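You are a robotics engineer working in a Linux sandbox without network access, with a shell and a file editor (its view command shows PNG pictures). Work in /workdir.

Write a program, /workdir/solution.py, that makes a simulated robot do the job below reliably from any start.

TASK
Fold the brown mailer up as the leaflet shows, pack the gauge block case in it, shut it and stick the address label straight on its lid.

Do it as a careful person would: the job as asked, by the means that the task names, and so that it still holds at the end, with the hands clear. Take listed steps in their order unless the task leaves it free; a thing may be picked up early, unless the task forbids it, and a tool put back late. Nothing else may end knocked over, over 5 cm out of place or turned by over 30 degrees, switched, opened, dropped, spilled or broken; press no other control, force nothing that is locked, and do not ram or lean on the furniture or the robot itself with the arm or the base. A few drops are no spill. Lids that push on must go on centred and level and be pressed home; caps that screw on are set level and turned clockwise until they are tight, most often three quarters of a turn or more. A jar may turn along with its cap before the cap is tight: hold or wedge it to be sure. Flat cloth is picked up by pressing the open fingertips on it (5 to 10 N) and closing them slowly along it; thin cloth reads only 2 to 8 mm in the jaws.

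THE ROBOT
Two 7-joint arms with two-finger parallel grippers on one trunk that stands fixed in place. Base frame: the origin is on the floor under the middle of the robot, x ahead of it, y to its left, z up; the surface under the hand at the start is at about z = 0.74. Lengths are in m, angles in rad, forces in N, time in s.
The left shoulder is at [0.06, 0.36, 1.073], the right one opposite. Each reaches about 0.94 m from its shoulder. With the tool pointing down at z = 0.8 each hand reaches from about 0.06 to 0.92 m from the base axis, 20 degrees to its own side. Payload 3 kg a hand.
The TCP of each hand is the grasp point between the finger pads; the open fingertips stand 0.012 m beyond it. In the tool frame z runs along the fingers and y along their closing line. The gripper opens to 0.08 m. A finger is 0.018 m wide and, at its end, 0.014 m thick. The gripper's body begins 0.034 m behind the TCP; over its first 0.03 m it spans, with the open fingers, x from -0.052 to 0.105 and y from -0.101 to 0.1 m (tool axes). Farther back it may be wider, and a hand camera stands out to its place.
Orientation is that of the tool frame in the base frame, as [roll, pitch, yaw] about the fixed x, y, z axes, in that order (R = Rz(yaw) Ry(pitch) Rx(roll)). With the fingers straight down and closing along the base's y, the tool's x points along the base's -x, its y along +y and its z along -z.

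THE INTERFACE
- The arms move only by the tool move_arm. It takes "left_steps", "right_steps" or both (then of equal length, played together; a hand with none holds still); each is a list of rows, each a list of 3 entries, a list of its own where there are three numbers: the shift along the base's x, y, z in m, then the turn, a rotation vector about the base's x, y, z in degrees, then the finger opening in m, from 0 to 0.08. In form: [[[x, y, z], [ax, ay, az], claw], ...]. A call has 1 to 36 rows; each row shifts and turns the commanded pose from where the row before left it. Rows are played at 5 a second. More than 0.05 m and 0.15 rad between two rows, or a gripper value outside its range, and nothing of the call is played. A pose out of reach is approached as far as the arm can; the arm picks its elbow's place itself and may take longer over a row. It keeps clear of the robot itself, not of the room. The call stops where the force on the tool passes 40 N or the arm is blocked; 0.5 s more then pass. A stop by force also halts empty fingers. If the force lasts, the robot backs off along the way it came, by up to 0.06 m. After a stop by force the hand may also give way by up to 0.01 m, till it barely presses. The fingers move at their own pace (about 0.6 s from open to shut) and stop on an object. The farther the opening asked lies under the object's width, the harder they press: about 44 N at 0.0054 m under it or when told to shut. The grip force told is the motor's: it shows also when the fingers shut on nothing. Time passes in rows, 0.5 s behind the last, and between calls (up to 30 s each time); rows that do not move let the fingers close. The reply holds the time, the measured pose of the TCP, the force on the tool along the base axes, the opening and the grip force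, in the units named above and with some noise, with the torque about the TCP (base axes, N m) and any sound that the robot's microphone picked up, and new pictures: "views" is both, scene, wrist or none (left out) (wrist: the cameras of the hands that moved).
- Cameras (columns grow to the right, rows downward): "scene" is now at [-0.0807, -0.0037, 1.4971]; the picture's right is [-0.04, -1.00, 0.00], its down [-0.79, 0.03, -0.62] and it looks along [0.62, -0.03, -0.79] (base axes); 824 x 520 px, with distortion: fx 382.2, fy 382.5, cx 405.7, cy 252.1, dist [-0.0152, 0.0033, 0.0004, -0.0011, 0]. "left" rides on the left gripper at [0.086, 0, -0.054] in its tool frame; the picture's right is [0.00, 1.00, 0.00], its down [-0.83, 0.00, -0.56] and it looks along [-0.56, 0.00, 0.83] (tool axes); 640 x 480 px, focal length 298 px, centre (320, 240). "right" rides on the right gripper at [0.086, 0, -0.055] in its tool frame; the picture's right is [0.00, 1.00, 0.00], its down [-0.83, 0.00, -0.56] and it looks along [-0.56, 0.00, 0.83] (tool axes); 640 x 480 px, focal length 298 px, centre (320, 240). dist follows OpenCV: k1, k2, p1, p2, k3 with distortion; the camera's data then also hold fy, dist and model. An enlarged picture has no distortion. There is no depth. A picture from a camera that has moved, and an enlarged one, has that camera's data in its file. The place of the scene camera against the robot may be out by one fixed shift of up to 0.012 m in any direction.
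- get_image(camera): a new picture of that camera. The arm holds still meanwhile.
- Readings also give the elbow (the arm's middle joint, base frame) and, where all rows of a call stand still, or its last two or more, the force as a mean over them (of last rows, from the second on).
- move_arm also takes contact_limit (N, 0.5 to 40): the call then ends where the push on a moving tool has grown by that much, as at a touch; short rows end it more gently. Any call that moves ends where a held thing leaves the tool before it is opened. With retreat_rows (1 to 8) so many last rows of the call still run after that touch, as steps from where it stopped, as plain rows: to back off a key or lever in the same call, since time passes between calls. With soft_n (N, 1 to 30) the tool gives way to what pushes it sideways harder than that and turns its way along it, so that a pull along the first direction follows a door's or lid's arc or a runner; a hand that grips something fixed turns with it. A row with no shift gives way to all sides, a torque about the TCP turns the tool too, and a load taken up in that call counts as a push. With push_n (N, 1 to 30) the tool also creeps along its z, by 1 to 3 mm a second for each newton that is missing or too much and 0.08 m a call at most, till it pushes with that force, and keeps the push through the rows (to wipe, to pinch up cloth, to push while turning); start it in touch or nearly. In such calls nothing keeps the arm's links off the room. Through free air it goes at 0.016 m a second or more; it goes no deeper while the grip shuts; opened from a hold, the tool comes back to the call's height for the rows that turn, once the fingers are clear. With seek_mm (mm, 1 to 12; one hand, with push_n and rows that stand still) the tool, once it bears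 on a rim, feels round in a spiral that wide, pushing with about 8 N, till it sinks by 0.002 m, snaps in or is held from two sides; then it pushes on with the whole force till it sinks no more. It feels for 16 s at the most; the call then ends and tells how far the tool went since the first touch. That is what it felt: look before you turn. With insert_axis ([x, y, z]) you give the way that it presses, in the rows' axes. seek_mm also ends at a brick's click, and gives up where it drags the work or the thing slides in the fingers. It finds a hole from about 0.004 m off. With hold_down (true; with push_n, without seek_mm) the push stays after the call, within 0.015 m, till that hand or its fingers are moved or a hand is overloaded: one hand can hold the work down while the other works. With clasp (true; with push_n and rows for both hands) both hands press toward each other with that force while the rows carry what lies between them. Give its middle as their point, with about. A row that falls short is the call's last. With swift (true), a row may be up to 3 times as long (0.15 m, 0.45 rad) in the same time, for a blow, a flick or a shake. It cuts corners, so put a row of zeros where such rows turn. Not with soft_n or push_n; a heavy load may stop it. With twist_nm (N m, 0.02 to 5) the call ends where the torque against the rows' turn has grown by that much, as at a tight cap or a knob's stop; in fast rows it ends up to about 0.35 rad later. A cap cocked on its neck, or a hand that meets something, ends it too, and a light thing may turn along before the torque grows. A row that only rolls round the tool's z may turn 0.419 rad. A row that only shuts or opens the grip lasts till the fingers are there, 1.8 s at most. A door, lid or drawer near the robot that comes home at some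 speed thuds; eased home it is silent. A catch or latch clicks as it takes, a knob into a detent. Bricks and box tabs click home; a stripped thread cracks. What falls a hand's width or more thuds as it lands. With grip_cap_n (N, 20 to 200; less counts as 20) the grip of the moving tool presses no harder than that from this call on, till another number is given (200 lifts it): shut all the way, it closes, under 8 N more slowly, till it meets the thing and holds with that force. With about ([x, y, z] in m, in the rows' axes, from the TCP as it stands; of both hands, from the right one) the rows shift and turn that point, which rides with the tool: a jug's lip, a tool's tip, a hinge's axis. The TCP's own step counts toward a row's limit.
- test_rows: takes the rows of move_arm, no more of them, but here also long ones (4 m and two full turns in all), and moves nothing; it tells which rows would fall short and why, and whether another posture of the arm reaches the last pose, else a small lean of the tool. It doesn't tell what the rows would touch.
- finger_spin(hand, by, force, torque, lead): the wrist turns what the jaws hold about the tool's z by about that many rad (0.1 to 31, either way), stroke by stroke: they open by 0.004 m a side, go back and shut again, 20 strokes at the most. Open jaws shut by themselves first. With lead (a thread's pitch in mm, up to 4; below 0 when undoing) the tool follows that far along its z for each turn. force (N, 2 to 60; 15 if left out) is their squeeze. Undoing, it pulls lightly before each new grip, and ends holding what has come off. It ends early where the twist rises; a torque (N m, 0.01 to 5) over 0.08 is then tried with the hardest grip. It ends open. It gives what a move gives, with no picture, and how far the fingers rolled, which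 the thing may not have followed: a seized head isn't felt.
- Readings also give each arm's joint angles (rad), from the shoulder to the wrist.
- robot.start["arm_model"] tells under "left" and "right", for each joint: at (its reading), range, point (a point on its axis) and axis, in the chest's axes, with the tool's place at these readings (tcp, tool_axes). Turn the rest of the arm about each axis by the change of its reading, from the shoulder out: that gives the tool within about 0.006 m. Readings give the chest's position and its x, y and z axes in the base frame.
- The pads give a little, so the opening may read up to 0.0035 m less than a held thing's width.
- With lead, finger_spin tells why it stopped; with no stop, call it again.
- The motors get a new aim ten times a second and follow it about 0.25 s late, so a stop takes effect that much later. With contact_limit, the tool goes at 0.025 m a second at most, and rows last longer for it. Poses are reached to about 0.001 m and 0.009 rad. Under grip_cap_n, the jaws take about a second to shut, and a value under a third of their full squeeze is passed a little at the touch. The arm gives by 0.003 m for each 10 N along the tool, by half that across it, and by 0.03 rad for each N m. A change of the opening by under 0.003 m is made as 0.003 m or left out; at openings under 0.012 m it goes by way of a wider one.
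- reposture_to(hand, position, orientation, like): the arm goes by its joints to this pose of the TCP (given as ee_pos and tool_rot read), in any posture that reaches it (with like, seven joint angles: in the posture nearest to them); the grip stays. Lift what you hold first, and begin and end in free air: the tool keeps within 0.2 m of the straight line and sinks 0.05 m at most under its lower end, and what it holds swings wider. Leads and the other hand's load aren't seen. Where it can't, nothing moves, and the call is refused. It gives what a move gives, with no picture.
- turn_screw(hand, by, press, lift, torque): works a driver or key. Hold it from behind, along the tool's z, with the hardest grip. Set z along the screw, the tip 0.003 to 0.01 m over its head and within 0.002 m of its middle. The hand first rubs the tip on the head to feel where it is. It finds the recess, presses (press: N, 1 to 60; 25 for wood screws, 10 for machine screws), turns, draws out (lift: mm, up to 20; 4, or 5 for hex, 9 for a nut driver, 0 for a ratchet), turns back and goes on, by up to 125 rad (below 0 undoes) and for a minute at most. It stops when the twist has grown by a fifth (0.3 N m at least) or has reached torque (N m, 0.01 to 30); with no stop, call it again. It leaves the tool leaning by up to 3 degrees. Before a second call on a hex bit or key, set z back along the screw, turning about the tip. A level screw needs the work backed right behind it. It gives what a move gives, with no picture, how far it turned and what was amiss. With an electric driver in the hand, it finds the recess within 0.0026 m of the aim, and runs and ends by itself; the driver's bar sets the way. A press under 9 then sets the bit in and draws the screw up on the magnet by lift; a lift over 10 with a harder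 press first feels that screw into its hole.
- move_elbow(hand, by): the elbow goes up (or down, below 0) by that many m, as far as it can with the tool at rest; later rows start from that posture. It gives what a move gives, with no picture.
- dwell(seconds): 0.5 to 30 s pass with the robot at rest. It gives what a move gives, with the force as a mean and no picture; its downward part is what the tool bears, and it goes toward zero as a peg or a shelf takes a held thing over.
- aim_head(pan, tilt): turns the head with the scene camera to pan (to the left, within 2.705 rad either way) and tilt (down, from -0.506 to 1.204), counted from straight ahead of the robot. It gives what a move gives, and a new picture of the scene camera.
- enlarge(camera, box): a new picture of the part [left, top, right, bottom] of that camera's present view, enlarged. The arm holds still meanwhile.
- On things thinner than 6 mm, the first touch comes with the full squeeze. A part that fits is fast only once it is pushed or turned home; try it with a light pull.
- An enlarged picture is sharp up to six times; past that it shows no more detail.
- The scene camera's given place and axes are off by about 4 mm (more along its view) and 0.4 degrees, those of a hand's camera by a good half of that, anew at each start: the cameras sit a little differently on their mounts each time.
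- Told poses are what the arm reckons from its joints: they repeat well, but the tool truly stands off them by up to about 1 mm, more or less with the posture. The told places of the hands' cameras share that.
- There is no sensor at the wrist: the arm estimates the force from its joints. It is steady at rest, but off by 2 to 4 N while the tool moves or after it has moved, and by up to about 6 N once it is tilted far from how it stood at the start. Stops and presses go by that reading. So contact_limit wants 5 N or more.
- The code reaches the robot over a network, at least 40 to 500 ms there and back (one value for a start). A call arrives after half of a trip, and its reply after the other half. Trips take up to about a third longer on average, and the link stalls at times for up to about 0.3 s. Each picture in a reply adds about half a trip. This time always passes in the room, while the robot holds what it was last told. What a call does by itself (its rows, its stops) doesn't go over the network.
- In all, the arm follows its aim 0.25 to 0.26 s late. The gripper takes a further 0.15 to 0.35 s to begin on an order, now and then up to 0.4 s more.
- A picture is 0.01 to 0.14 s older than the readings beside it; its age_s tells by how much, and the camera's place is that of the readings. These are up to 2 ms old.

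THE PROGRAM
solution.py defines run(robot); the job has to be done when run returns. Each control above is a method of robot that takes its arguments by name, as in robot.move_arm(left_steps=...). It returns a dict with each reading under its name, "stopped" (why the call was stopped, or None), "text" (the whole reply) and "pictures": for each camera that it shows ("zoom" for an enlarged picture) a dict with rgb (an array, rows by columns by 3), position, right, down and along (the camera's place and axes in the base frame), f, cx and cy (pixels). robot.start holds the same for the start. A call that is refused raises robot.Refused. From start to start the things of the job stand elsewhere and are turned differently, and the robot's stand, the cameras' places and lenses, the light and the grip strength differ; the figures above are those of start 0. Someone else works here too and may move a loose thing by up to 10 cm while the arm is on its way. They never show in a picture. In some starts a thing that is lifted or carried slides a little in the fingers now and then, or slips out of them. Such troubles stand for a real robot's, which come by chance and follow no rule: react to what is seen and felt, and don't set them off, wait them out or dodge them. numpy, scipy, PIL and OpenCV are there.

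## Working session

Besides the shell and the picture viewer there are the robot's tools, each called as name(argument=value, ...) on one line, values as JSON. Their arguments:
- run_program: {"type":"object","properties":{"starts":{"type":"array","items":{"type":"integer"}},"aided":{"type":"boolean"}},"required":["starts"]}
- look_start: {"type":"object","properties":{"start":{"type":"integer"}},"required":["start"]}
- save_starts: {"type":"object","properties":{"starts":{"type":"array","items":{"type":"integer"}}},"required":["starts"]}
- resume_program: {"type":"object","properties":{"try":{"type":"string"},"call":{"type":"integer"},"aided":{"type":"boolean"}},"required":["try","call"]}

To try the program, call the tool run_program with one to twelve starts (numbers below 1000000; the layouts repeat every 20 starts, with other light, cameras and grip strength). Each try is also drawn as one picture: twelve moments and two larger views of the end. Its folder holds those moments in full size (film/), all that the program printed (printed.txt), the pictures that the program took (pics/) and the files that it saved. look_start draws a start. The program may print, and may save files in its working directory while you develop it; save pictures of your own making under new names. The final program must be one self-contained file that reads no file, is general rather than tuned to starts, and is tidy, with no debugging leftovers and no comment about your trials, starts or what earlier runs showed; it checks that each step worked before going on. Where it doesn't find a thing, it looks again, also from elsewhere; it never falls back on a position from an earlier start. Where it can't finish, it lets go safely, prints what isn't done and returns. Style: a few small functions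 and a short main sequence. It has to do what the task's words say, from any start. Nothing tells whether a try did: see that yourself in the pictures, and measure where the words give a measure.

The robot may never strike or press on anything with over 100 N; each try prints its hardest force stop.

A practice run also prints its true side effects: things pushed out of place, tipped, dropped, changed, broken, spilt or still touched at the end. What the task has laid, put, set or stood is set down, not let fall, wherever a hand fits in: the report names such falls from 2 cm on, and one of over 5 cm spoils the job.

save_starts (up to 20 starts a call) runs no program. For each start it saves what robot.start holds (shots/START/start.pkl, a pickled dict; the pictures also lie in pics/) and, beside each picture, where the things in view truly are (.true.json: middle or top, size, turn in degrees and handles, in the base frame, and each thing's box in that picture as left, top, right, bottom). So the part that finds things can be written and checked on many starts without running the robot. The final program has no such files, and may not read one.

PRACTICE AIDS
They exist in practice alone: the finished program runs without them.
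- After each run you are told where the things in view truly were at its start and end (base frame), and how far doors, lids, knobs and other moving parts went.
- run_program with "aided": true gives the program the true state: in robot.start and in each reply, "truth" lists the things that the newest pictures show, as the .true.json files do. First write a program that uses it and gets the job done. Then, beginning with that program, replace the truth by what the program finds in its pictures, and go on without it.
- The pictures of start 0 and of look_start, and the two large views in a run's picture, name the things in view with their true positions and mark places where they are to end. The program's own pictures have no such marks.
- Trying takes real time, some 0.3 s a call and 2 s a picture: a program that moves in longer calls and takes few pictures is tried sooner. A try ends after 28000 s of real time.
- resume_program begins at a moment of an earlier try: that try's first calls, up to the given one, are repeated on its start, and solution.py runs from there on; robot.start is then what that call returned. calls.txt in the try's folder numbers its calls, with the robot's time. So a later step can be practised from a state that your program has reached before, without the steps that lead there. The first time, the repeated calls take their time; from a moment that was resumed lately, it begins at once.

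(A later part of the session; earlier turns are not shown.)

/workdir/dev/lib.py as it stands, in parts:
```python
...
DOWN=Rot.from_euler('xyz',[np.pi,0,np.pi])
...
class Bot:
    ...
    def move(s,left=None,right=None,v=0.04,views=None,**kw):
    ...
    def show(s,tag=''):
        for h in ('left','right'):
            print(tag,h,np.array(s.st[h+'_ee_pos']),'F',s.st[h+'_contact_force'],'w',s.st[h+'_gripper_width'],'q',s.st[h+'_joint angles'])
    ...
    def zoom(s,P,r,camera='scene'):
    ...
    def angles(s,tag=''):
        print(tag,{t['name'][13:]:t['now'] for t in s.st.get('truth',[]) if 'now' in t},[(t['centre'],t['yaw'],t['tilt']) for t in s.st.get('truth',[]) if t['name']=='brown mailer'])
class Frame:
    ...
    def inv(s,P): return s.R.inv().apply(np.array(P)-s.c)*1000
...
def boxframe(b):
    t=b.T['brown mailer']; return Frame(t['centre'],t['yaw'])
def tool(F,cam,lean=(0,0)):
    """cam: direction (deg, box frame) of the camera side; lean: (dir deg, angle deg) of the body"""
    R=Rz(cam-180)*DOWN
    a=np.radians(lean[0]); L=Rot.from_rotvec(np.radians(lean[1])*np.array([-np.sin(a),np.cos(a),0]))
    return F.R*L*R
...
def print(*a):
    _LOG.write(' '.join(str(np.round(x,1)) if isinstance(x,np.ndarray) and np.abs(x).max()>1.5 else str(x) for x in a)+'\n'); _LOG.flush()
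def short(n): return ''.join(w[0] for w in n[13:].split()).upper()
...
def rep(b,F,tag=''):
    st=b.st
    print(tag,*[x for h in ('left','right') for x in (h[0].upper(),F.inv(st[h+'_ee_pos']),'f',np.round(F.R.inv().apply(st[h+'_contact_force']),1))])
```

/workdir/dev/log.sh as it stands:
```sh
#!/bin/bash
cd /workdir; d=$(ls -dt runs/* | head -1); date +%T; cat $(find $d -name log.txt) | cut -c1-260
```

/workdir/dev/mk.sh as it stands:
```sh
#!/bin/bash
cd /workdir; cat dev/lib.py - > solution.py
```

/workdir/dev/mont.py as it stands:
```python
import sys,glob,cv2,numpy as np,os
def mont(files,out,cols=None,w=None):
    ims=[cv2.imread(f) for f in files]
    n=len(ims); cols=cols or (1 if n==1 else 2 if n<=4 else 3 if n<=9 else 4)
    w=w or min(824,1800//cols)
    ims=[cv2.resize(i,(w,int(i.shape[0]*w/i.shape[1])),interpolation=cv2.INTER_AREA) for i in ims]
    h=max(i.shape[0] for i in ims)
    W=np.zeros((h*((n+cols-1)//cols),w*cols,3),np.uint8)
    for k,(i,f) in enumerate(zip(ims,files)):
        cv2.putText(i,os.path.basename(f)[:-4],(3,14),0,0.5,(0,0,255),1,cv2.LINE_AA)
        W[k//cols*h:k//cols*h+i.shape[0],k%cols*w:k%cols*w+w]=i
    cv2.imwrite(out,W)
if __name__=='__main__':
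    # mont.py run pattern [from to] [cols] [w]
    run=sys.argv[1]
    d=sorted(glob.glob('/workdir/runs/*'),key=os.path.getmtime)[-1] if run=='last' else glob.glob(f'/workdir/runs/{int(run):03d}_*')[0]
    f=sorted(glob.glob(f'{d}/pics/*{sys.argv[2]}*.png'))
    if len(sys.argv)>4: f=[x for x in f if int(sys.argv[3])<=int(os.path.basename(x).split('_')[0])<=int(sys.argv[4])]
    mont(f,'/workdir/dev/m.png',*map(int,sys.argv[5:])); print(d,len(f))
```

```bash
cd /workdir; dev/log.sh; python3 dev/mont.py last zoom 0 999 4 400
```

```text
12:38:58
OFF left [0.0215 0.0906 0.0482] 57.917024838196575
 left [0.5108 0.0456 0.9382] F [0.7, 1.0, 2.2] w 0.08 q [1.625, 0.749, -1.178, 1.862, 0.578, 1.388, 2.073]
 right [ 0.3023 -0.0298  0.8902] F [1.6, 1.5, 0.0] w 0.0 q [0.387, -0.07, 0.564, 2.697, 0.077, 0.504, 1.127]
OFF left [0.0215 0.0909 0.1731] 58.01751185891422
OFF left [0.0215 0.0909 0.1981] 58.01751185891422
 L [-93.5  23.9 198.1] f [-1.2  0.5  2. ] R [  30.4 -160.   150.2] f [-1.8  1.2  0. ]
OFF left [0.0215 0.0909 0.1981] 58.01751185891422
 L [-93.5  23.9 198.1] f [-1.3  0.5  2.2] R [  30.4 -160.1  150.2] f [-1.8  1.2  0. ]
STOPPED stopped in row 9 (right hand): the force on the tool changed by as muc
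 L [-93.5  23.1 182.7] f [-1.7  0.5  3. ] R [  29.4 -115.8   12.2] f [-1.9  0.   1.5]
 L [-93.5  23.1 182.7] f [-1.4  0.5  2.8] R [  30.4 -115.5   12.2] f [-2.2  0.3  0.9]
-112 L [-93.5  23.1 182.7] f [-1.2  0.5  2.8] R [  30.7 -112.3   12.3] f [-1.8 -0.2 -0.1]
-111 L [-93.5  23.1 182.7] f [-1.5  0.7  2.9] R [  30.2 -110.8   12.4] f [-1.3 -0.1 -0.2]
-110 L [-93.5  23.1 182.7] f [-1.4  0.4  2.9] R [  30.1 -109.9   12.3] f [-1.2 -0.5  0. ]
-109 L [-93.5  23.1 182.7] f [-1.4  0.7  2.9] R [  29.9 -109.1   12.2] f [-1.  -0.4  0.4]
-108 L [-93.5  23.1 182.7] f [-1.6  0.5  2.7] R [  30.7 -107.9   12.4] f [-1.6  0.   0. ]
3 L [-93.5  23.1 182.7] f [-1.6  0.5  2.8] R [  30.8 -107.8   14.9] f [-1.3  0.9 -1.3]
 BW=0 FW=-0 LBE=0 LFE=0 LIW=-0 LOW=-0 LWT=-0 RBE=0 RFE=0 RIW=-0 ROW=0 RWT=-0 ([0.468, -0.04, 0.742], -104.0, 0)
6 L [-93.5  23.1 182.7] f [-1.6  0.4  2.8] R [  30.8 -107.9   17.9] f [-1.2  1.5 -1.2]
10 L [-93.5  23.1 182.7] f [-1.4  0.6  2.8] R [  30.4 -107.1   21.1] f [-1.5  0.2 -1. ]
 BW=0 FW=-0 LBE=0 LFE=0 LIW=-0 LOW=-0 LWT=-0 RBE=0 RFE=0 RIW=-0 ROW=0 RWT=-0 ([0.468, -0.04, 0.742], -104.0, 0)
15 L [-93.5  23.1 182.7] f [-1.6  0.8  2.6] R [  30.3 -105.8   25.5] f [-1.8  0.1 -1.4]
20 L [-93.5  23.1 182.7] f [-1.5  0.6  2.5] R [  30.2 -104.9   29.5] f [-1.6 -0.6 -1.4]
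30 L [-93.5  23.  182.7] f [-1.6  0.5  2.6] R [  30.4 -101.3   31. ] f [-1.6 -0.9 -0.4]
 BW=0 FW=-0 LBE=0 LFE=0 LIW=-0 LOW=-0 LWT=-0 RBE=0 RFE=0 RIW=-0 ROW=0 RWT=-0 ([0.468, -0.04, 0.742], -104.0, 0)
45 L [-93.4  23.  182.8] f [-1.8  0.6  2.5] R [ 30.  -93.4  38.7] f [-2.5 -0.7 -1.5]
60 L [-93.5  23.1 182.7] f [-1.5  1.1  2.5] R [ 30.6 -83.4  44.9] f [-1.7 -0.3 -2. ]
 BW=0 FW=-0 LBE=0 LFE=0 LIW=-0 LOW=-0 LWT=-0 RBE=0 RFE=0 RIW=-0 ROW=0 RWT=-0 ([0.468, -0.04, 0.742], -104.0, 0)
75 L [-93.5  23.1 182.7] f [-1.5  1.4  2.5] R [ 30.6 -71.1  48.3] f [-1.8 -1.1 -0.8]
90 L [-93.5  23.1 182.7] f [-1.6  1.3  2.3] R [ 30.6 -58.3  49.5] f [-1.5 -1.9 -0.6]
 BW=0 FW=-0 LBE=0 LFE=0 LIW=-0 LOW=-0 LWT=-0 RBE=0 RFE=0 RIW=-0 ROW=0 RWT=-0 ([0.468, -0.04, 0.742], -104.0, 0)
 BW=0 FW=-0 LBE=0 LFE=0 LIW=-0 LLW=0 LOW=-0 LWT=-0 RFE=0 RIW=-0 ROW=0 RWT=-0 ([0.468, -0.04, 0.742], -104.0, 0)
 BW=0 FW=-0 LBE=0 LFE=0 LIW=-0 LLW=0 LOW=-0 LWT=-0 RFE=0 RIW=-0 ROW=0 RWT=-0 ([0.468, -0.04, 0.742], -104.0, 0)
/workdir/runs/005_start0 7
```

View /workdir/dev/m.png

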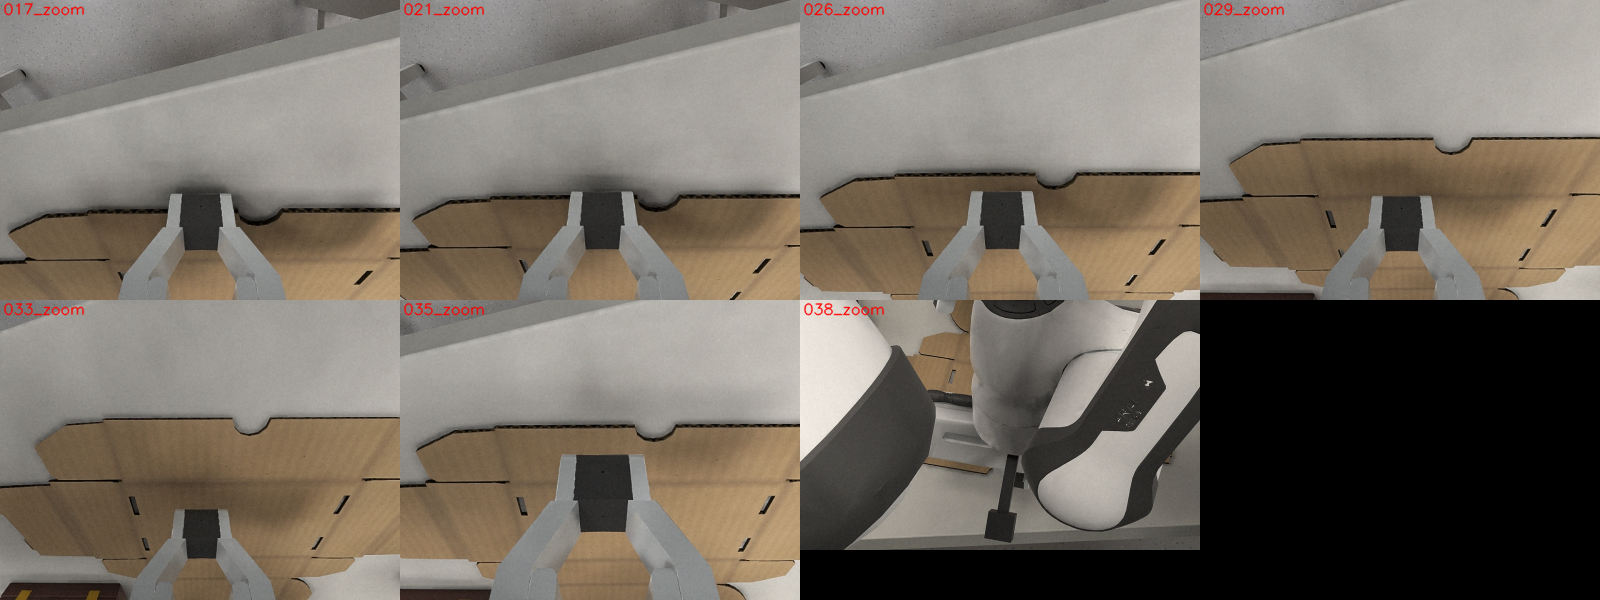

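```bash
cd /workdir; cat >> dev/lib.py <<'E'
def split(h,R):
    z=R.apply([0,0,1]); ax=np.cross([0,0,-1],z); n=np.linalg.norm(ax)
    lean=ax/max(n,1e-9)*np.arctan2(n,-z[2])
    x=(Rot.from_rotvec(lean).inv()*R).apply([1,0,0]); a=np.degrees(np.arctan2(x[1],x[0]))
    lo=-60 if h=='left' else 60
    return np.r_[lean,np.radians((a-lo)%360+lo)]
def join(u): return Rot.from_rotvec(u[:3])*Rot.from_euler('z',u[3]-np.pi)*DOWN
def _rows(s,h,way,v,wr=0.12):
    p0,R0=s.cmd[h]; w=s.w[h]; out=[]
    for p,R,wn in way:
        p=p0 if p is None else np.array(p,float); R=R0 if R is None else R; w=w if wn is None else wn
        d=p-p0; u0,u1=split(h,R0),split(h,R)
        n=int(max(1,np.ceil(np.linalg.norm(d)/v-1e-6),np.ceil((np.linalg.norm((u1-u0)[:3])+abs(u1[3]-u0[3]))/wr-1e-6)))
        for k in range(n):
            rv=(join(u0+(u1-u0)*(k+1)/n)*join(u0+(u1-u0)*k/n).inv()).as_rotvec()
            out.append([list(map(float,d/n)),list(map(float,np.degrees(rv))),float(w)])
        p0,R0=p,R
    return out,(p0,R0),w
Bot.rows=_rows
E
sed -n '/^def run/,$p' solution.py > dev/tmp.py; dev/mk.sh < dev/tmp.py
```

```text
(no output)
```

run_program(starts=[0], aided=true)

```text
start 0: the program ran to its end; ended at 52 s after 31 calls; force stops 1, the hardest at 40 N; side effects: mailer is still touched; picture: runs/006_start0/film.png
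truly, at the start (base frame, m): brown mailer middle [0.465, -0.039, 0.741], turned -104.0 degrees; gauge block case middle [0.558, -0.265, 0.752], turned -106.0 degrees; brown mailer inside top [0.469, -0.04, 0.743], turned -104.0 degrees; address label middle [0.559, 0.198, 0.815], turned -59.0 degrees; label feeder middle [0.596, 0.221, 0.777], turned -59.0 degrees; brown mailer left inner wall middle [0.506, 0.124, 0.741], turned to 0.0 degrees (shut 90.0, open 0.0); brown mailer right wall top middle [0.43, -0.176, 0.741], turned to 0.0 degrees (shut 90.0, open 0.0); brown mailer right inner wall middle [0.424, -0.202, 0.741], turned to 0.0 degrees (shut 90.0, open 0.0); brown mailer right back ear middle [0.512, -0.162, 0.741], turned to 0.0 degrees (shut 90.0, open 0.0); brown mailer left wall top middle [0.499, 0.097, 0.741], turned to 0.0 degrees (shut 90.0, open 0.0); brown mailer right outer wall middle [0.437, -0.149, 0.741], turned to -0.0 degrees (shut 90.0, open 0.0); brown mailer left outer wall middle [0.492, 0.07, 0.741], turned to -0.0 degrees (shut 90.0, open 0.0); small round plug gauge middle [0.48, -0.407, 0.786], turned -90.0 degrees; brown mailer right lid wing middle [0.591, -0.169, 0.741], turned to 0.0 degrees (shut 90.0, open 0.0); brown mailer left back ear middle [0.564, 0.046, 0.741], turned to 0.0 degrees (shut 90.0, open 0.0); brown mailer right front ear middle [0.365, -0.125, 0.741], turned to -0.0 degrees (shut 90.0, open 0.0)
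truly, at the end (base frame, m): brown mailer middle [0.468, -0.041, 0.741], turned -104.0 degrees; gauge block case middle [0.558, -0.265, 0.752], turned -106.0 degrees; brown mailer inside top [0.472, -0.042, 0.743], turned -104.0 degrees; address label middle [0.559, 0.198, 0.815], turned -59.0 degrees; brown mailer back wall middle [0.543, -0.059, 0.742], turned to 0.0 degrees (shut 90.0, open 0.0); brown mailer front wall middle [0.394, -0.023, 0.742], turned to 0.4 degrees (shut 90.0, open 0.0); brown mailer left outer wall middle [0.495, 0.069, 0.742], turned to 0.0 degrees (shut 90.0, open 0.0); brown mailer right outer wall middle [0.441, -0.151, 0.742], turned to 0.0 degrees (shut 90.0, open 0.0); brown mailer left back ear middle [0.567, 0.045, 0.742], turned to 0.0 degrees (shut 90.0, open 0.0); brown mailer lid middle [0.616, -0.077, 0.742], turned to 0.0 degrees (shut 90.0, open 0.0); brown mailer right front ear middle [0.369, -0.128, 0.742], turned to 0.0 degrees (shut 90.0, open 0.0); brown mailer left wall top middle [0.502, 0.096, 0.742], turned to -0.0 degrees (shut 90.0, open 0.0); brown mailer left front ear middle [0.42, 0.081, 0.742], turned to -0.0 degrees (shut 90.0, open 0.0); brown mailer right wall top middle [0.435, -0.178, 0.742], turned to -0.0 degrees (shut 90.0, open 0.0); brown mailer left lid wing middle [0.64, 0.014, 0.742], turned to 0.0 degrees (shut 90.0, open 0.0); brown mailer right lid wing middle [0.595, -0.169, 0.742], turned to 0.0 degrees (shut 90.0, open 0.0)
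truly, parts that move: brown mailer left inner wall turns from 90 (shut) to 0 (open) degrees: 0 at the start, 0 to 0 on the way, 0 at the end; brown mailer right wall top turns from 90 (shut) to 0 (open) degrees: 0 at the start, 0 to 0 on the way, -0 at the end; brown mailer right inner wall turns from 90 (shut) to 0 (open) degrees: 0 at the start, 0 to 0 on the way, 0 at the end; brown mailer right back ear turns from 90 (shut) to 0 (open) degrees: 0 at the start, 0 to 0 on the way, 0 at the end; brown mailer left wall top turns from 90 (shut) to 0 (open) degrees: 0 at the start, 0 to 0 on the way, -0 at the end; brown mailer right outer wall turns from 90 (shut) to 0 (open) degrees: -0 at the start, -0 to -0 on the way, 0 at the end; brown mailer left outer wall turns from 90 (shut) to 0 (open) degrees: -0 at the start, -0 to -0 on the way, 0 at the end; brown mailer right lid wing turns from 90 (shut) to 0 (open) degrees: 0 at the start, 0 to 0 on the way, 0 at the end
```

```bash
cd /workdir; dev/log.sh; python3 dev/mont.py last zoom 0 999 4 400
```

```text
12:40:34
 left [ 0.4894 -0.0436  0.8916] F [1.2, 0.8, 2.3] w 0.08 q [0.241, 0.637, 0.538, 1.702, -0.108, 1.271, -2.585]
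 right [ 0.3021 -0.0288  0.8905] F [1.4, 1.0, 0.9] w 0.0 q [0.387, -0.068, 0.565, 2.693, 0.075, 0.506, 1.133]
STOPPED stopped in row 6 (left hand): the force on the tool changed by as much
 L [-0.7 24.4 18.1] f [-1.3  1.6  1.7] R [  29.5 -160.5  150.5] f [-1.3  0.9  0.5]
 L [-0.5 24.7 17.7] f [-3.2 -2.5 18.4] R [  29.6 -160.8  150.6] f [-1.4  0.9  0.6]
STOPPED stopped in row 9 (right hand): the force on the tool passed its limit 
 L [-1.1 25.1 18. ] f [-1.5  0.6  3. ] R [  29.7 -116.7   12.9] f [-0.5  1.5 -0.4]
 L [-0.8 25.1 18. ] f [-1.1  0.7  2.4] R [  29.  -116.8   12.3] f [-0.7  1.2 -0.6]
-112 L [-0.8 25.  18. ] f [-0.7  0.1  2.6] R [  29.2 -112.3   12.6] f [-0.3  0.8 -1.6]
-111 L [-0.8 25.  18. ] f [-0.6  0.   2.6] R [  29.3 -111.    12.4] f [-0.1  0.3 -2. ]
-110 L [-0.7 25.  18. ] f [-0.7  0.2  2.8] R [  29.3 -110.3   12.4] f [ 0.  -0.5 -1.7]
-109 L [-0.7 25.2 18. ] f [-0.8  0.9  2.4] R [  29.8 -109.2   12.5] f [-0.7 -0.9 -1.8]
-108 L [-0.7 25.1 18. ] f [-0.5  0.8  2.5] R [  29.6 -108.7   12.5] f [-0.4 -1.6 -1.7]
3 L [-0.6 24.9 18. ] f [-1.1 -0.3  3.7] R [  29.9 -107.9   15.6] f [-0.5  0.1 -2.7]
 BW=0 FW=0 LBE=0 LFE=0 LLW=0 LOW=0 LWT=-0 L=0 RBE=0 RFE=0 ROW=0 RWT=-0 ([0.468, -0.041, 0.741], -104.0, 0)
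6 L [-0.6 24.9 18. ] f [-0.8  0.1  2.1] R [  29.7 -107.1   17.6] f [-0.6  0.  -2.7]
10 L [-0.6 24.9 18. ] f [-0.8  0.3  2.1] R [  29.4 -107.6   21. ] f [-0.4  0.  -3.1]
 BW=0 FW=0 LBE=0 LFE=0 LLW=0 LOW=0 LWT=-0 L=0 RBE=0 RFE=0 ROW=0 RWT=-0 ([0.468, -0.041, 0.741], -104.0, 0)
15 L [-0.6 24.9 18. ] f [-0.6  0.3  2.2] R [  29.5 -106.    25.9] f [-1.   0.6 -2.7]
20 L [-0.7 24.9 18. ] f [-0.8  0.3  1.9] R [  29.4 -105.2   29.8] f [-1.5  0.8 -2.5]
30 L [-0.7 25.  18. ] f [-0.9 -0.1  2.6] R [  29.5 -101.7   31.3] f [-1.9  0.1 -1.3]
 BW=0 FW=0 LBE=0 LFE=0 LLW=0 LOW=0 LWT=-0 L=0 RBE=0 RFE=0 ROW=0 RWT=-0 ([0.468, -0.041, 0.741], -104.0, 0)
OFF right [-0.0024  0.0015 -0.0039] 0.0
45 L [-0.7 25.  18. ] f [-0.6  0.2  2.1] R [ 29.2 -96.3  35.5] f [-1.3  0.1 -1.5]
OFF right [-0.0123  0.0039 -0.0097] 0.0
60 L [-0.7 25.  18. ] f [-1.   0.3  2.4] R [ 29.2 -96.4  35.5] f [-1.4  0.1 -1.5]
 BW=0 FW=0 LBE=0 LFE=0 LLW=0 LOW=0 LWT=-0 L=0 RBE=0 RFE=0 ROW=0 RWT=-0 ([0.468, -0.041, 0.741], -104.0, 0)
OFF right [-0.0238  0.0068 -0.0134] 0.0
75 L [-0.7 25.  18. ] f [-0.9  0.3  2.2] R [ 29.2 -96.4  35.5] f [-1.4  0.1 -1.5]
OFF right [-0.0361  0.0098 -0.0147] 0.0
90 L [-0.7 25.  18. ] f [-0.9  0.2  2.2] R [ 29.2 -96.4  35.5] f [-1.3 -0.  -1.5]
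 BW=0 FW=0 LBE=0 LFE=0 LLW=0 LOW=0 LWT=-0 L=0 RBE=0 RFE=0 ROW=0 RWT=-0 ([0.468, -0.041, 0.741], -104.0, 0)
OFF right [-0.0367  0.0096 -0.0148] 0.23615310753851762
 BW=0 FW=0 LBE=0 LFE=0 LLW=0 LOW=0 LWT=-0 L=0 RBE=0 RFE=0 ROW=0 RWT=-0 ([0.468, -0.041, 0.741], -104.0, 0)
 BW=0 FW=0 LBE=0 LFE=0 LLW=0 LOW=0 LWT=-0 L=0 RBE=0 RFE=0 ROW=0 RWT=-0 ([0.468, -0.041, 0.741], -104.0, 0)
/workdir/runs/006_start0 7
```

View /workdir/dev/m.png

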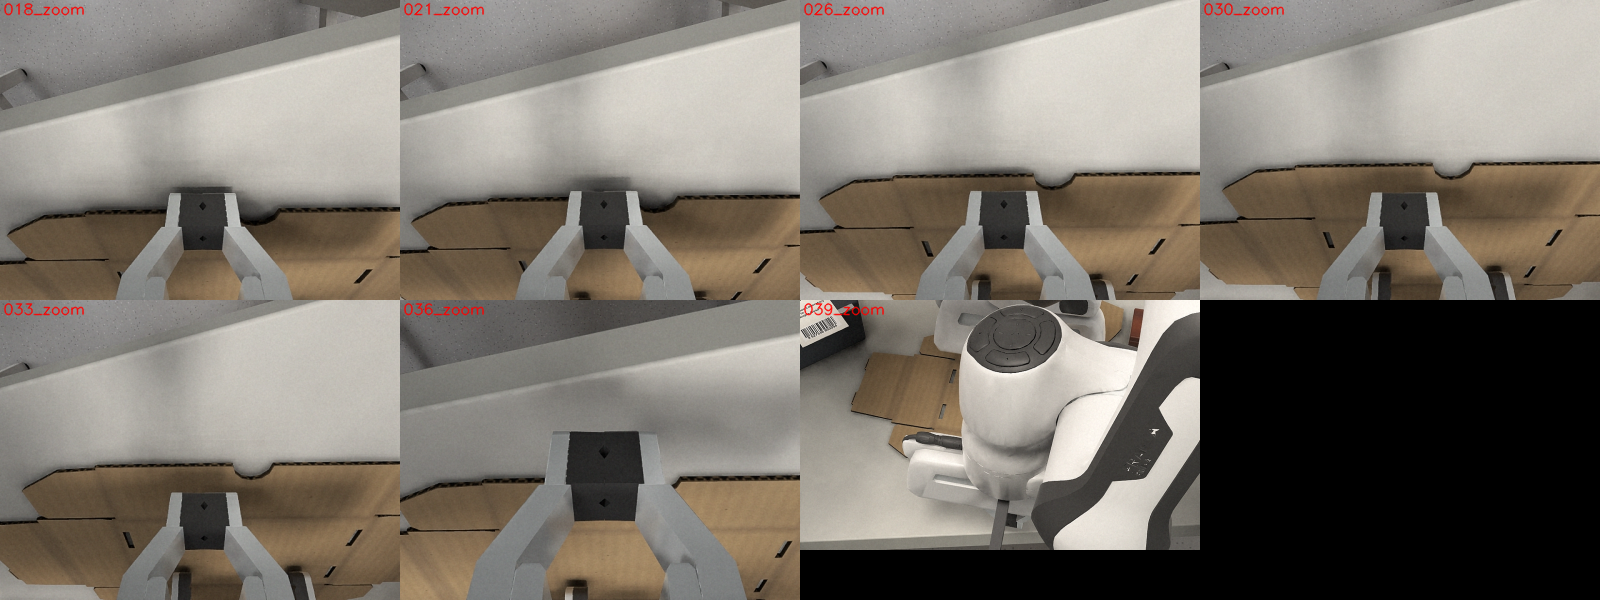

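```bash
cd /workdir; dev/mk.sh <<'E'
def run(robot):
    b=Bot(robot); F=boxframe(b)
    RL=tool(F,180,(180,25)); RR=tool(F,0,(90,-4))
    b.move(left=(F.p(-50,0,150),RL,0.06),right=(F.p(70,-76,150),RR,0.08))
    b.show()
    b.move(left=(F.p(-50,0,20),))
    st=b.move(left=[(None,)]*8,push_n=22,hold_down=True,insert_axis=[0,0,-1]); rep(b,F)
    # front finger's pad at Y=-101.5 ; tilt 4 deg lowers it by 47*sin4
    RR=tool(F,0,(-90,4))
    def P(y,z):
        # y,z of the pad's lower inner edge
        off=RR.apply([0,0.04*np.sign(RR.apply([0,1,0])@F.d(0,-1,0)),0.012])
        return F.p(70,y,z)-off
    z=1.3
    b.move(right=(P(-106,10),RR)); b.move(right=(P(-106,z),),v=0.004); rep(b,F)
    for y in (-102,-101,-100,-99,-98):
        st=b.move(right=(P(y,z),)); rep(b,F,y)
    for a in (3,6,10,15,20,30,45,60,75,90):
        r=np.radians(a)
        st=b.move(right=(P(-52.5-45.5*np.cos(r)-1.5*np.sin(r),z+49*np.sin(r)*(1 if a<25 else 0.75)),),v=0.003); rep(b,F,a)
        if a in (3,10,30,60,90): b.zoom(F.p(30,-70,20),0.08,'right'); b.angles()
    b.move(right=(P(-80,40),))
    b.zoom(F.p(30,-70,20),0.08,'right'); b.angles()
    b.move(right=(P(-80,70),))
    b.zoom(F.p(30,-70,20),0.08,'right'); b.angles()
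    robot.dwell(seconds=10)
    b.zoom(F.p(0,-30,0),0.15); b.angles()
E
```

```text
(no output)
```

run_program(starts=[0], aided=true)

```text
start 0: the program ran to its end; ended at 46 s after 31 calls; force stops 0; side effects: mailer is still touched; picture: runs/007_start0/film.png
truly, at the start (base frame, m): brown mailer middle [0.465, -0.039, 0.741], turned -104.0 degrees; gauge block case middle [0.558, -0.265, 0.752], turned -106.0 degrees; brown mailer inside top [0.469, -0.04, 0.743], turned -104.0 degrees; address label middle [0.559, 0.198, 0.815], turned -59.0 degrees; label feeder middle [0.596, 0.221, 0.777], turned -59.0 degrees; brown mailer left inner wall middle [0.506, 0.124, 0.741], turned to 0.0 degrees (shut 90.0, open 0.0); brown mailer right wall top middle [0.43, -0.176, 0.741], turned to 0.0 degrees (shut 90.0, open 0.0); brown mailer right inner wall middle [0.424, -0.202, 0.741], turned to 0.0 degrees (shut 90.0, open 0.0); brown mailer right back ear middle [0.512, -0.162, 0.741], turned to 0.0 degrees (shut 90.0, open 0.0); brown mailer left wall top middle [0.499, 0.097, 0.741], turned to 0.0 degrees (shut 90.0, open 0.0); brown mailer right outer wall middle [0.437, -0.149, 0.741], turned to -0.0 degrees (shut 90.0, open 0.0); brown mailer left outer wall middle [0.492, 0.07, 0.741], turned to -0.0 degrees (shut 90.0, open 0.0); small round plug gauge middle [0.48, -0.407, 0.786], turned -90.0 degrees; brown mailer right lid wing middle [0.591, -0.169, 0.741], turned to 0.0 degrees (shut 90.0, open 0.0); brown mailer left back ear middle [0.564, 0.046, 0.741], turned to 0.0 degrees (shut 90.0, open 0.0); brown mailer right front ear middle [0.365, -0.125, 0.741], turned to -0.0 degrees (shut 90.0, open 0.0)
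truly, at the end (base frame, m): brown mailer middle [0.467, -0.04, 0.741], turned -104.0 degrees; gauge block case middle [0.558, -0.265, 0.752], turned -106.0 degrees; brown mailer inside top [0.471, -0.041, 0.743], turned -104.0 degrees; address label middle [0.559, 0.198, 0.815], turned -59.0 degrees; brown mailer left outer wall middle [0.493, 0.07, 0.741], turned to 0.0 degrees (shut 90.0, open 0.0); brown mailer left wall top middle [0.5, 0.097, 0.742], turned to -0.0 degrees (shut 90.0, open 0.0); brown mailer front wall middle [0.392, -0.022, 0.742], turned to 1.1 degrees (shut 90.0, open 0.0); brown mailer back wall middle [0.542, -0.058, 0.741], turned to 0.0 degrees (shut 90.0, open 0.0); brown mailer left back ear middle [0.566, 0.047, 0.742], turned to 0.0 degrees (shut 90.0, open 0.0); brown mailer left front ear middle [0.418, 0.083, 0.742], turned to 0.0 degrees (shut 90.0, open 0.0); brown mailer right front ear middle [0.368, -0.127, 0.742], turned to 0.0 degrees (shut 90.0, open 0.0); brown mailer right outer wall middle [0.44, -0.15, 0.741], turned to 0.0 degrees (shut 90.0, open 0.0); brown mailer left inner wall middle [0.506, 0.124, 0.742], turned to -0.0 degrees (shut 90.0, open 0.0); brown mailer right wall top middle [0.434, -0.177, 0.742], turned to -0.0 degrees (shut 90.0, open 0.0); brown mailer right inner wall middle [0.427, -0.203, 0.742], turned to -0.0 degrees (shut 90.0, open 0.0); brown mailer right back ear middle [0.515, -0.162, 0.742], turned to -0.0 degrees (shut 90.0, open 0.0)
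truly, parts that move: brown mailer left inner wall turns from 90 (shut) to 0 (open) degrees: 0 at the start, 0 to 0 on the way, -0 at the end; brown mailer right wall top turns from 90 (shut) to 0 (open) degrees: 0 at the start, 0 to 0 on the way, -0 at the end; brown mailer right inner wall turns from 90 (shut) to 0 (open) degrees: 0 at the start, 0 to 0 on the way, -0 at the end; brown mailer right back ear turns from 90 (shut) to 0 (open) degrees: 0 at the start, 0 to 0 on the way, -0 at the end; brown mailer left wall top turns from 90 (shut) to 0 (open) degrees: 0 at the start, 0 to 0 on the way, -0 at the end; brown mailer right outer wall turns from 90 (shut) to 0 (open) degrees: -0 at the start, -0 to -0 on the way, 0 at the end; brown mailer left outer wall turns from 90 (shut) to 0 (open) degrees: -0 at the start, -0 to -0 on the way, 0 at the end; brown mailer right lid wing turns from 90 (shut) to 0 (open) degrees: 0 at the start, 0 to 0 on the way, 0 at the end
```

```bash
cd /workdir; dev/log.sh; python3 dev/mont.py last zoom 0 999 4 400
```

```text
12:42:13
 left [0.4769 0.01   0.8912] F [0.3, -0.1, 2.3] w 0.06 q [0.272, 0.258, 0.379, 2.316, 0.67, 0.511, -1.759]
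 right [ 0.3745 -0.089   0.8903] F [1.3, 1.7, -0.1] w 0.08 q [0.464, -0.056, 0.257, 2.702, -0.099, 0.457, -0.517]
 L [-51.    0.2  17.6] f [-0.6 -3.2 21.8] R [ 70.5 -76.  150.5] f [-1.7  1.2 -0.5]
 L [-50.9   0.2  17.6] f [-0.6 -3.2 22. ] R [ 70.1 -66.8  16.6] f [-2.7 -0.5  0.6]
-102 L [-50.9   0.3  17.6] f [-0.7 -2.6 21.7] R [ 70.3 -62.9  16.2] f [-2.7 -2.3 -0.2]
-101 L [-50.9   0.3  17.6] f [-0.6 -2.2 21.3] R [ 70.4 -62.7  16.1] f [-2.1 -4.  -0.7]
-100 L [-50.9   0.5  17.6] f [-0.6 -2.8 21.8] R [ 70.2 -62.2  15.9] f [-0.7 -5.3 -0.3]
-99 L [-51.    0.7  17.6] f [-0.3 -2.4 21.6] R [ 70.3 -61.7  15.8] f [-0.7 -5.8 -0.3]
-98 L [-51.2   1.2  17.7] f [-0.2 -1.1 20.9] R [ 70.7 -60.9  15.9] f [-0.1 -6.7  0.3]
3 L [-51.2   1.3  17.7] f [-0.5 -0.6 20.9] R [ 70.3 -60.7  17.5] f [-0.6 -5.9 -2. ]
 BW=0 FW=2 LBE=0 LFE=0 LIW=-0 LOW=0 LWT=-0 RBE=-0 RFE=0 RIW=-0 ROW=-0 RWT=-0 ([0.466, -0.04, 0.741], -104.0, 0)
6 L [-51.3   1.6  17.7] f [-0.5 -0.8 20.9] R [ 69.6 -58.   21.5] f [-2.  -0.6 -0.8]
10 L [-51.3   1.6  17.7] f [-0.2 -0.6 21.3] R [ 69.9 -58.7  24.5] f [-1.6  0.2 -1.5]
 BW=0 FW=1 LBE=0 LFE=0 LIW=-0 LOW=0 LWT=-0 RBE=-0 RFE=0 RIW=-0 ROW=0 RWT=-0 ([0.467, -0.04, 0.741], -103.0, 0)
15 L [-51.2   1.7  17.7] f [-0.6 -0.6 21.4] R [ 70.3 -56.9  29.3] f [-1.9 -0.2 -1.7]
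20 L [-51.2   1.7  17.7] f [-0.3 -0.1 20.4] R [ 70.1 -56.2  33.2] f [-1.1  0.4 -2. ]
30 L [-51.2   1.7  17.7] f [-0.5 -0.5 21.6] R [ 69.3 -53.4  34.9] f [-0.2 -0.5 -1.7]
 BW=0 FW=1 LBE=0 LFE=0 LIW=-0 LOW=0 LWT=-0 RBE=-0 RFE=0 RIW=-0 ROW=0 RWT=-0 ([0.467, -0.04, 0.741], -103.0, 0)
45 L [-51.2   1.7  17.7] f [-0.4 -0.4 21.3] R [ 69.4 -46.1  42.6] f [-0.7 -0.8 -1.6]
60 L [-51.2   1.7  17.7] f [-0.3 -0.5 21.1] R [ 69.7 -37.2  48.2] f [-0.9 -0.8 -0.2]
 BW=0 FW=1 LBE=0 LFE=0 LIW=-0 LOW=0 LWT=-0 RBE=-0 RFE=0 RIW=-0 ROW=0 RWT=-0 ([0.467, -0.04, 0.741], -103.0, 0)
75 L [-51.2   1.7  17.7] f [-0.5 -0.4 21.2] R [ 70.2 -26.6  51.9] f [-1.9 -0.6 -1. ]
90 L [-51.2   1.7  17.7] f [-0.4 -0.4 20.8] R [ 70.4 -14.8  53.5] f [-1.5 -0.6 -1.8]
 BW=0 FW=1 LBE=0 LFE=0 LIW=-0 LOW=0 LWT=-0 RBE=-0 RFE=0 RIW=-0 ROW=0 RWT=-0 ([0.467, -0.04, 0.741], -104.0, 0)
 BW=0 FW=1 LBE=0 LFE=0 LIW=-0 LOW=0 LWT=-0 RBE=-0 RFE=0 RIW=-0 ROW=0 RWT=-0 ([0.467, -0.04, 0.741], -104.0, 0)
 BW=0 FW=1 LBE=0 LFE=0 LIW=-0 LOW=0 LWT=-0 RBE=-0 RFE=0 RIW=-0 ROW=0 RWT=-0 ([0.467, -0.04, 0.741], -104.0, 0)
 BW=0 FW=1 LBE=0 LFE=0 LIW=-0 LOW=0 LWT=-0 RBE=-0 RFE=0 RIW=-0 ROW=0 RWT=-0 ([0.467, -0.04, 0.741], -104.0, 0)
/workdir/runs/007_start0 8
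```

View /workdir/dev/m.png

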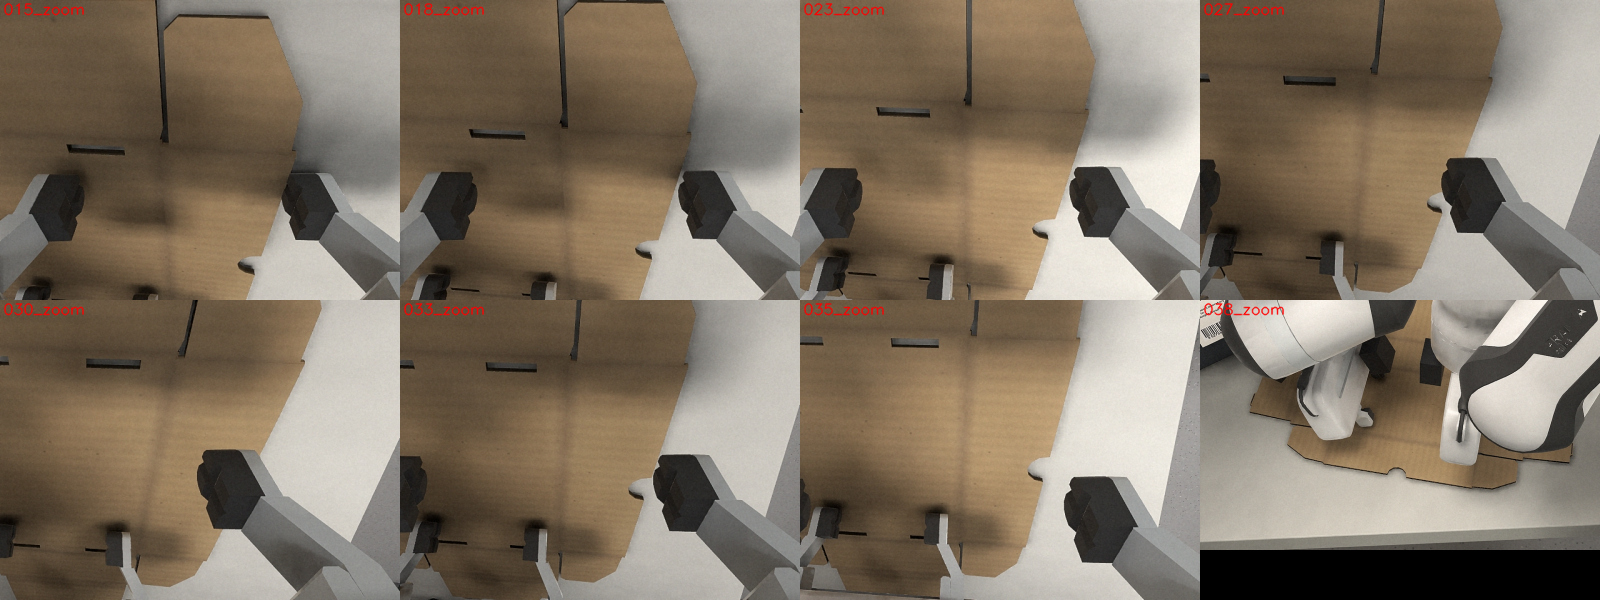

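```bash
cd /workdir; cat >> dev/lib.py <<'E'
def ang(b,*names):
    d={short(t['name']):t['now'] for t in b.st.get('truth',[]) if 'now' in t}
    return ' '.join(f'{n}={d.get(n)}' for n in names)
E
dev/mk.sh <<'E'
def run(robot):
    b=Bot(robot); F=boxframe(b)
    RL=tool(F,180,(180,25)); RR=tool(F,0,(-90,4))
    b.move(left=(F.p(-50,0,150),RL,0.06),right=(F.p(60,-76,150),RR,0.08))
    b.move(left=(F.p(-50,0,20),))
    st=b.move(left=[(None,)]*8,push_n=28,hold_down=True,insert_axis=[0,0,-1]); rep(b,F)
    def P(y,z):
        off=RR.apply([0,0.04*np.sign(RR.apply([0,1,0])@F.d(0,-1,0)),0.012])
        return F.p(60,y,z)-off
    for tilt,z,ov in ((4,0.6,3),(10,0.6,4),(2.2,0.3,5)):
        RR=tool(F,0,(-90,tilt))
        b.move(right=(P(-108,60),RR));b.move(right=(P(-108,10),RR)); b.move(right=(P(-108,z),),v=0.002)
        b.zoom(F.p(30,-70,20),0.08,'right')
        y0=F.inv(b.T['brown mailer']['centre'])[1]
        print('trial',tilt,z,ov,y0)
        b.move(right=(P(y0-101.5+ov,z),),v=0.002); rep(b,F)
        for a in (1,2,3,4,5,6,8,10,13,16,20,25,30):
            r=np.radians(a)
            st=b.move(right=(P(y0-52.5+ov-49*np.cos(r)+a*0.1,z+49*np.sin(r)),),v=0.003); print(a,ang(b,'FW'),F.inv(st['right_ee_pos']),F.R.inv().apply(st['right_contact_force']))
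        b.move(right=(P(-115,30),)); print(ang(b,'FW'))
E
```

```text
(no output)
```

run_program(starts=[0], aided=true)

```text
start 0: the program ran to its end; ended at 74 s after 60 calls; force stops 1, the hardest at 40 N; side effects: mailer is still touched; picture: runs/008_start0/film.png
truly, at the start (base frame, m): brown mailer middle [0.465, -0.039, 0.741], turned -104.0 degrees; gauge block case middle [0.558, -0.265, 0.752], turned -106.0 degrees; brown mailer inside top [0.469, -0.04, 0.743], turned -104.0 degrees; address label middle [0.559, 0.198, 0.815], turned -59.0 degrees; label feeder middle [0.596, 0.221, 0.777], turned -59.0 degrees; brown mailer left inner wall middle [0.506, 0.124, 0.741], turned to 0.0 degrees (shut 90.0, open 0.0); brown mailer right wall top middle [0.43, -0.176, 0.741], turned to 0.0 degrees (shut 90.0, open 0.0); brown mailer right inner wall middle [0.424, -0.202, 0.741], turned to 0.0 degrees (shut 90.0, open 0.0); brown mailer right back ear middle [0.512, -0.162, 0.741], turned to 0.0 degrees (shut 90.0, open 0.0); brown mailer left wall top middle [0.499, 0.097, 0.741], turned to 0.0 degrees (shut 90.0, open 0.0); brown mailer right outer wall middle [0.437, -0.149, 0.741], turned to -0.0 degrees (shut 90.0, open 0.0); brown mailer left outer wall middle [0.492, 0.07, 0.741], turned to -0.0 degrees (shut 90.0, open 0.0); small round plug gauge middle [0.48, -0.407, 0.786], turned -90.0 degrees; brown mailer right lid wing middle [0.591, -0.169, 0.741], turned to 0.0 degrees (shut 90.0, open 0.0); brown mailer left back ear middle [0.564, 0.046, 0.741], turned to 0.0 degrees (shut 90.0, open 0.0); brown mailer right front ear middle [0.365, -0.125, 0.741], turned to -0.0 degrees (shut 90.0, open 0.0)
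truly, at the end (base frame, m): brown mailer middle [0.474, -0.042, 0.741], turned -101.0 degrees; brown mailer inside top [0.478, -0.043, 0.743], turned -101.0 degrees; address label middle [0.559, 0.198, 0.815], turned -59.0 degrees; brown mailer left outer wall middle [0.494, 0.069, 0.742], turned to 0.0 degrees (shut 90.0, open 0.0); brown mailer front wall middle [0.398, -0.028, 0.742], turned to 0.6 degrees (shut 90.0, open 0.0); brown mailer right front ear middle [0.38, -0.134, 0.742], turned to 0.0 degrees (shut 90.0, open 0.0); brown mailer left wall top middle [0.499, 0.096, 0.742], turned to -0.0 degrees (shut 90.0, open 0.0); brown mailer left front ear middle [0.419, 0.077, 0.742], turned to 0.0 degrees (shut 90.0, open 0.0); brown mailer left back ear middle [0.568, 0.05, 0.742], turned to 0.0 degrees (shut 90.0, open 0.0); brown mailer back wall middle [0.55, -0.056, 0.742], turned to 0.0 degrees (shut 90.0, open 0.0); brown mailer right outer wall middle [0.453, -0.153, 0.742], turned to 0.0 degrees (shut 90.0, open 0.0); brown mailer left inner wall middle [0.504, 0.123, 0.742], turned to -0.0 degrees (shut 90.0, open 0.0); brown mailer right wall top middle [0.448, -0.181, 0.742], turned to -0.0 degrees (shut 90.0, open 0.0); brown mailer right inner wall middle [0.443, -0.208, 0.742], turned to -0.0 degrees (shut 90.0, open 0.0); brown mailer left lid wing middle [0.642, 0.023, 0.742], turned to 0.0 degrees (shut 90.0, open 0.0); brown mailer lid middle [0.624, -0.07, 0.742], turned to -0.0 degrees (shut 90.0, open 0.0)
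truly, parts that move: brown mailer left inner wall turns from 90 (shut) to 0 (open) degrees: 0 at the start, 0 to 0 on the way, -0 at the end; brown mailer right wall top turns from 90 (shut) to 0 (open) degrees: 0 at the start, 0 to 0 on the way, -0 at the end; brown mailer right inner wall turns from 90 (shut) to 0 (open) degrees: 0 at the start, 0 to 0 on the way, -0 at the end; brown mailer right back ear turns from 90 (shut) to 0 (open) degrees: 0 at the start, 0 to 0 on the way, 0 at the end; brown mailer left wall top turns from 90 (shut) to 0 (open) degrees: 0 at the start, 0 to 0 on the way, -0 at the end; brown mailer right outer wall turns from 90 (shut) to 0 (open) degrees: -0 at the start, -0 to -0 on the way, 0 at the end; brown mailer left outer wall turns from 90 (shut) to 0 (open) degrees: -0 at the start, -0 to -0 on the way, 0 at the end; brown mailer right lid wing turns from 90 (shut) to 0 (open) degrees: 0 at the start, 0 to 0 on the way, 0 at the end
```

```bash
cd /workdir; dev/log.sh
```

```text
12:44:32
 L [-50.8   0.3  17.6] f [ 0.  -7.1 28.2] R [ 60.4 -76.2 150.2] f [-1.8  1.3 -0.7]
trial 4 0.6 3 0.0
STOPPED stopped in row 5 (left hand): the force on the tool passed its limit a
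 L [-51.2   1.3  18.1] f [-0.5 -0.5  2.5] R [ 61.3 -61.2  15.7] f [-0.8 -0.3 -0.1]
1 FW=0.0 [ 59.9 -59.8  15.9] [-0.0008 -1.2369 -0.6   ]
2 FW=0.0 [ 60.1 -59.7  16.7] [-0.1215 -0.3395 -1.4   ]
3 FW=0.0 [ 59.9 -58.7  17.9] [-0.3155 -0.3879 -1.5   ]
4 FW=0.0 [ 59.7 -58.7  18.8] [-0.6308 -0.3634 -1.4   ]
5 FW=0.0 [ 60.1 -58.6  19.8] [-0.558  -0.2422 -1.3   ]
6 FW=0.0 [ 59.7 -59.   20.8] [-0.4 -0.3 -1.9]
8 FW=0.0 [ 59.6 -57.8  22.1] [-0.6795 -0.5817 -1.    ]
10 FW=0.0 [ 59.7 -58.   24.6] [-0.9708 -1.0665 -1.4   ]
13 FW=0.0 [ 59.5 -57.   26.5] [-0.8 -1.1 -1.6]
16 FW=0.0 [ 59.5 -56.3  28.9] [-1.  -1.6 -1.8]
20 FW=0.0 [ 59.4 -54.4  32.7] [-0.8 -1.7 -1.3]
25 FW=0.0 [ 60.2 -52.9  36.3] [-1.1162 -0.8967 -1.1   ]
30 FW=0.0 [ 59.9 -50.3  39.8] [-1.0918 -0.5814 -1.1   ]
FW=0.0
trial 10 0.6 4 3.15280907442766
 L [-51.    1.1  18.2] f [-0.5 -0.8  2.8] R [ 60.8 -60.   20.9] f [-0.  -9.1  7.6]
1 FW=0.0 [ 60.8 -59.5  21. ] [ 0.2 -7.9  5.2]
2 FW=0.0 [ 60.4 -57.1  21.4] [-0.5 -3.8  1.9]
3 FW=0.0 [ 60.4 -56.7  22. ] [-2.3 -0.9 -1.2]
4 FW=-0.0 [ 60.1 -56.8  23.3] [-2.1 -0.5 -1.3]
5 FW=-0.0 [ 60.1 -57.   24.2] [-2.1 -0.2 -1.5]
6 FW=-0.0 [ 60.1 -56.7  25.5] [-1.7  0.1 -1.6]
8 FW=-0.0 [ 59.8 -55.7  26.4] [-2.  -0.3 -1.4]
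10 FW=-0.0 [ 60.  -55.9  28.5] [-1.7  0.4 -2. ]
13 FW=-0.0 [ 59.9 -54.4  30.5] [-1.7  0.2 -2.3]
16 FW=-0.0 [ 59.6 -53.6  33.1] [-1.6  0.  -2.2]
20 FW=-0.0 [ 60.5 -52.4  36.5] [-1.8 -0.2 -2.5]
25 FW=-0.0 [ 59.8 -50.2  40.2] [-2.  -1.1 -2.2]
30 FW=-0.0 [ 60.2 -48.   44.1] [-2.  -0.5 -2. ]
FW=-0.0
trial 2.2 0.3 5 6.5475400444549345
 L [-51.6   1.9  18.1] f [-0.9  1.5  4. ] R [ 59.9 -51.2  14.4] f [ 0.7 -3.4 -0.1]
1 FW=0.4 [ 60.1 -50.4  15.3] [ 0.2 -2.5 -1.4]
2 FW=0.6 [ 59.9 -50.4  16.4] [-0.6 -1.1 -1.6]
3 FW=0.6 [ 59.5 -49.4  17.5] [-0.4 -0.5 -1.8]
4 FW=0.6 [ 59.4 -49.8  18.6] [-0.5 -0.3 -2. ]
5 FW=0.6 [ 59.5 -49.9  18.4] [-0.5 -0.4 -2. ]
6 FW=0.6 [ 59.4 -49.9  19.2] [-0.3 -0.4 -2.2]
8 FW=0.6 [ 59.2 -48.6  21.6] [-0.6 -0.4 -2.4]
10 FW=0.6 [ 59.3 -48.9  23.2] [-0.4 -0.5 -2.3]
13 FW=0.6 [ 59.1 -47.7  25.5] [-0.7 -0.5 -2. ]
16 FW=0.6 [ 59.  -46.7  28.8] [-0.8 -0.5 -1.9]
20 FW=0.6 [ 59.5 -45.5  31.4] [-1.31   -0.5327 -1.2   ]
25 FW=0.6 [ 59.6 -43.3  35.2] [-2.  -1.1 -1.3]
30 FW=0.6 [ 59.3 -40.9  38.9] [-1.9 -1.1 -1.5]
FW=0.6
```

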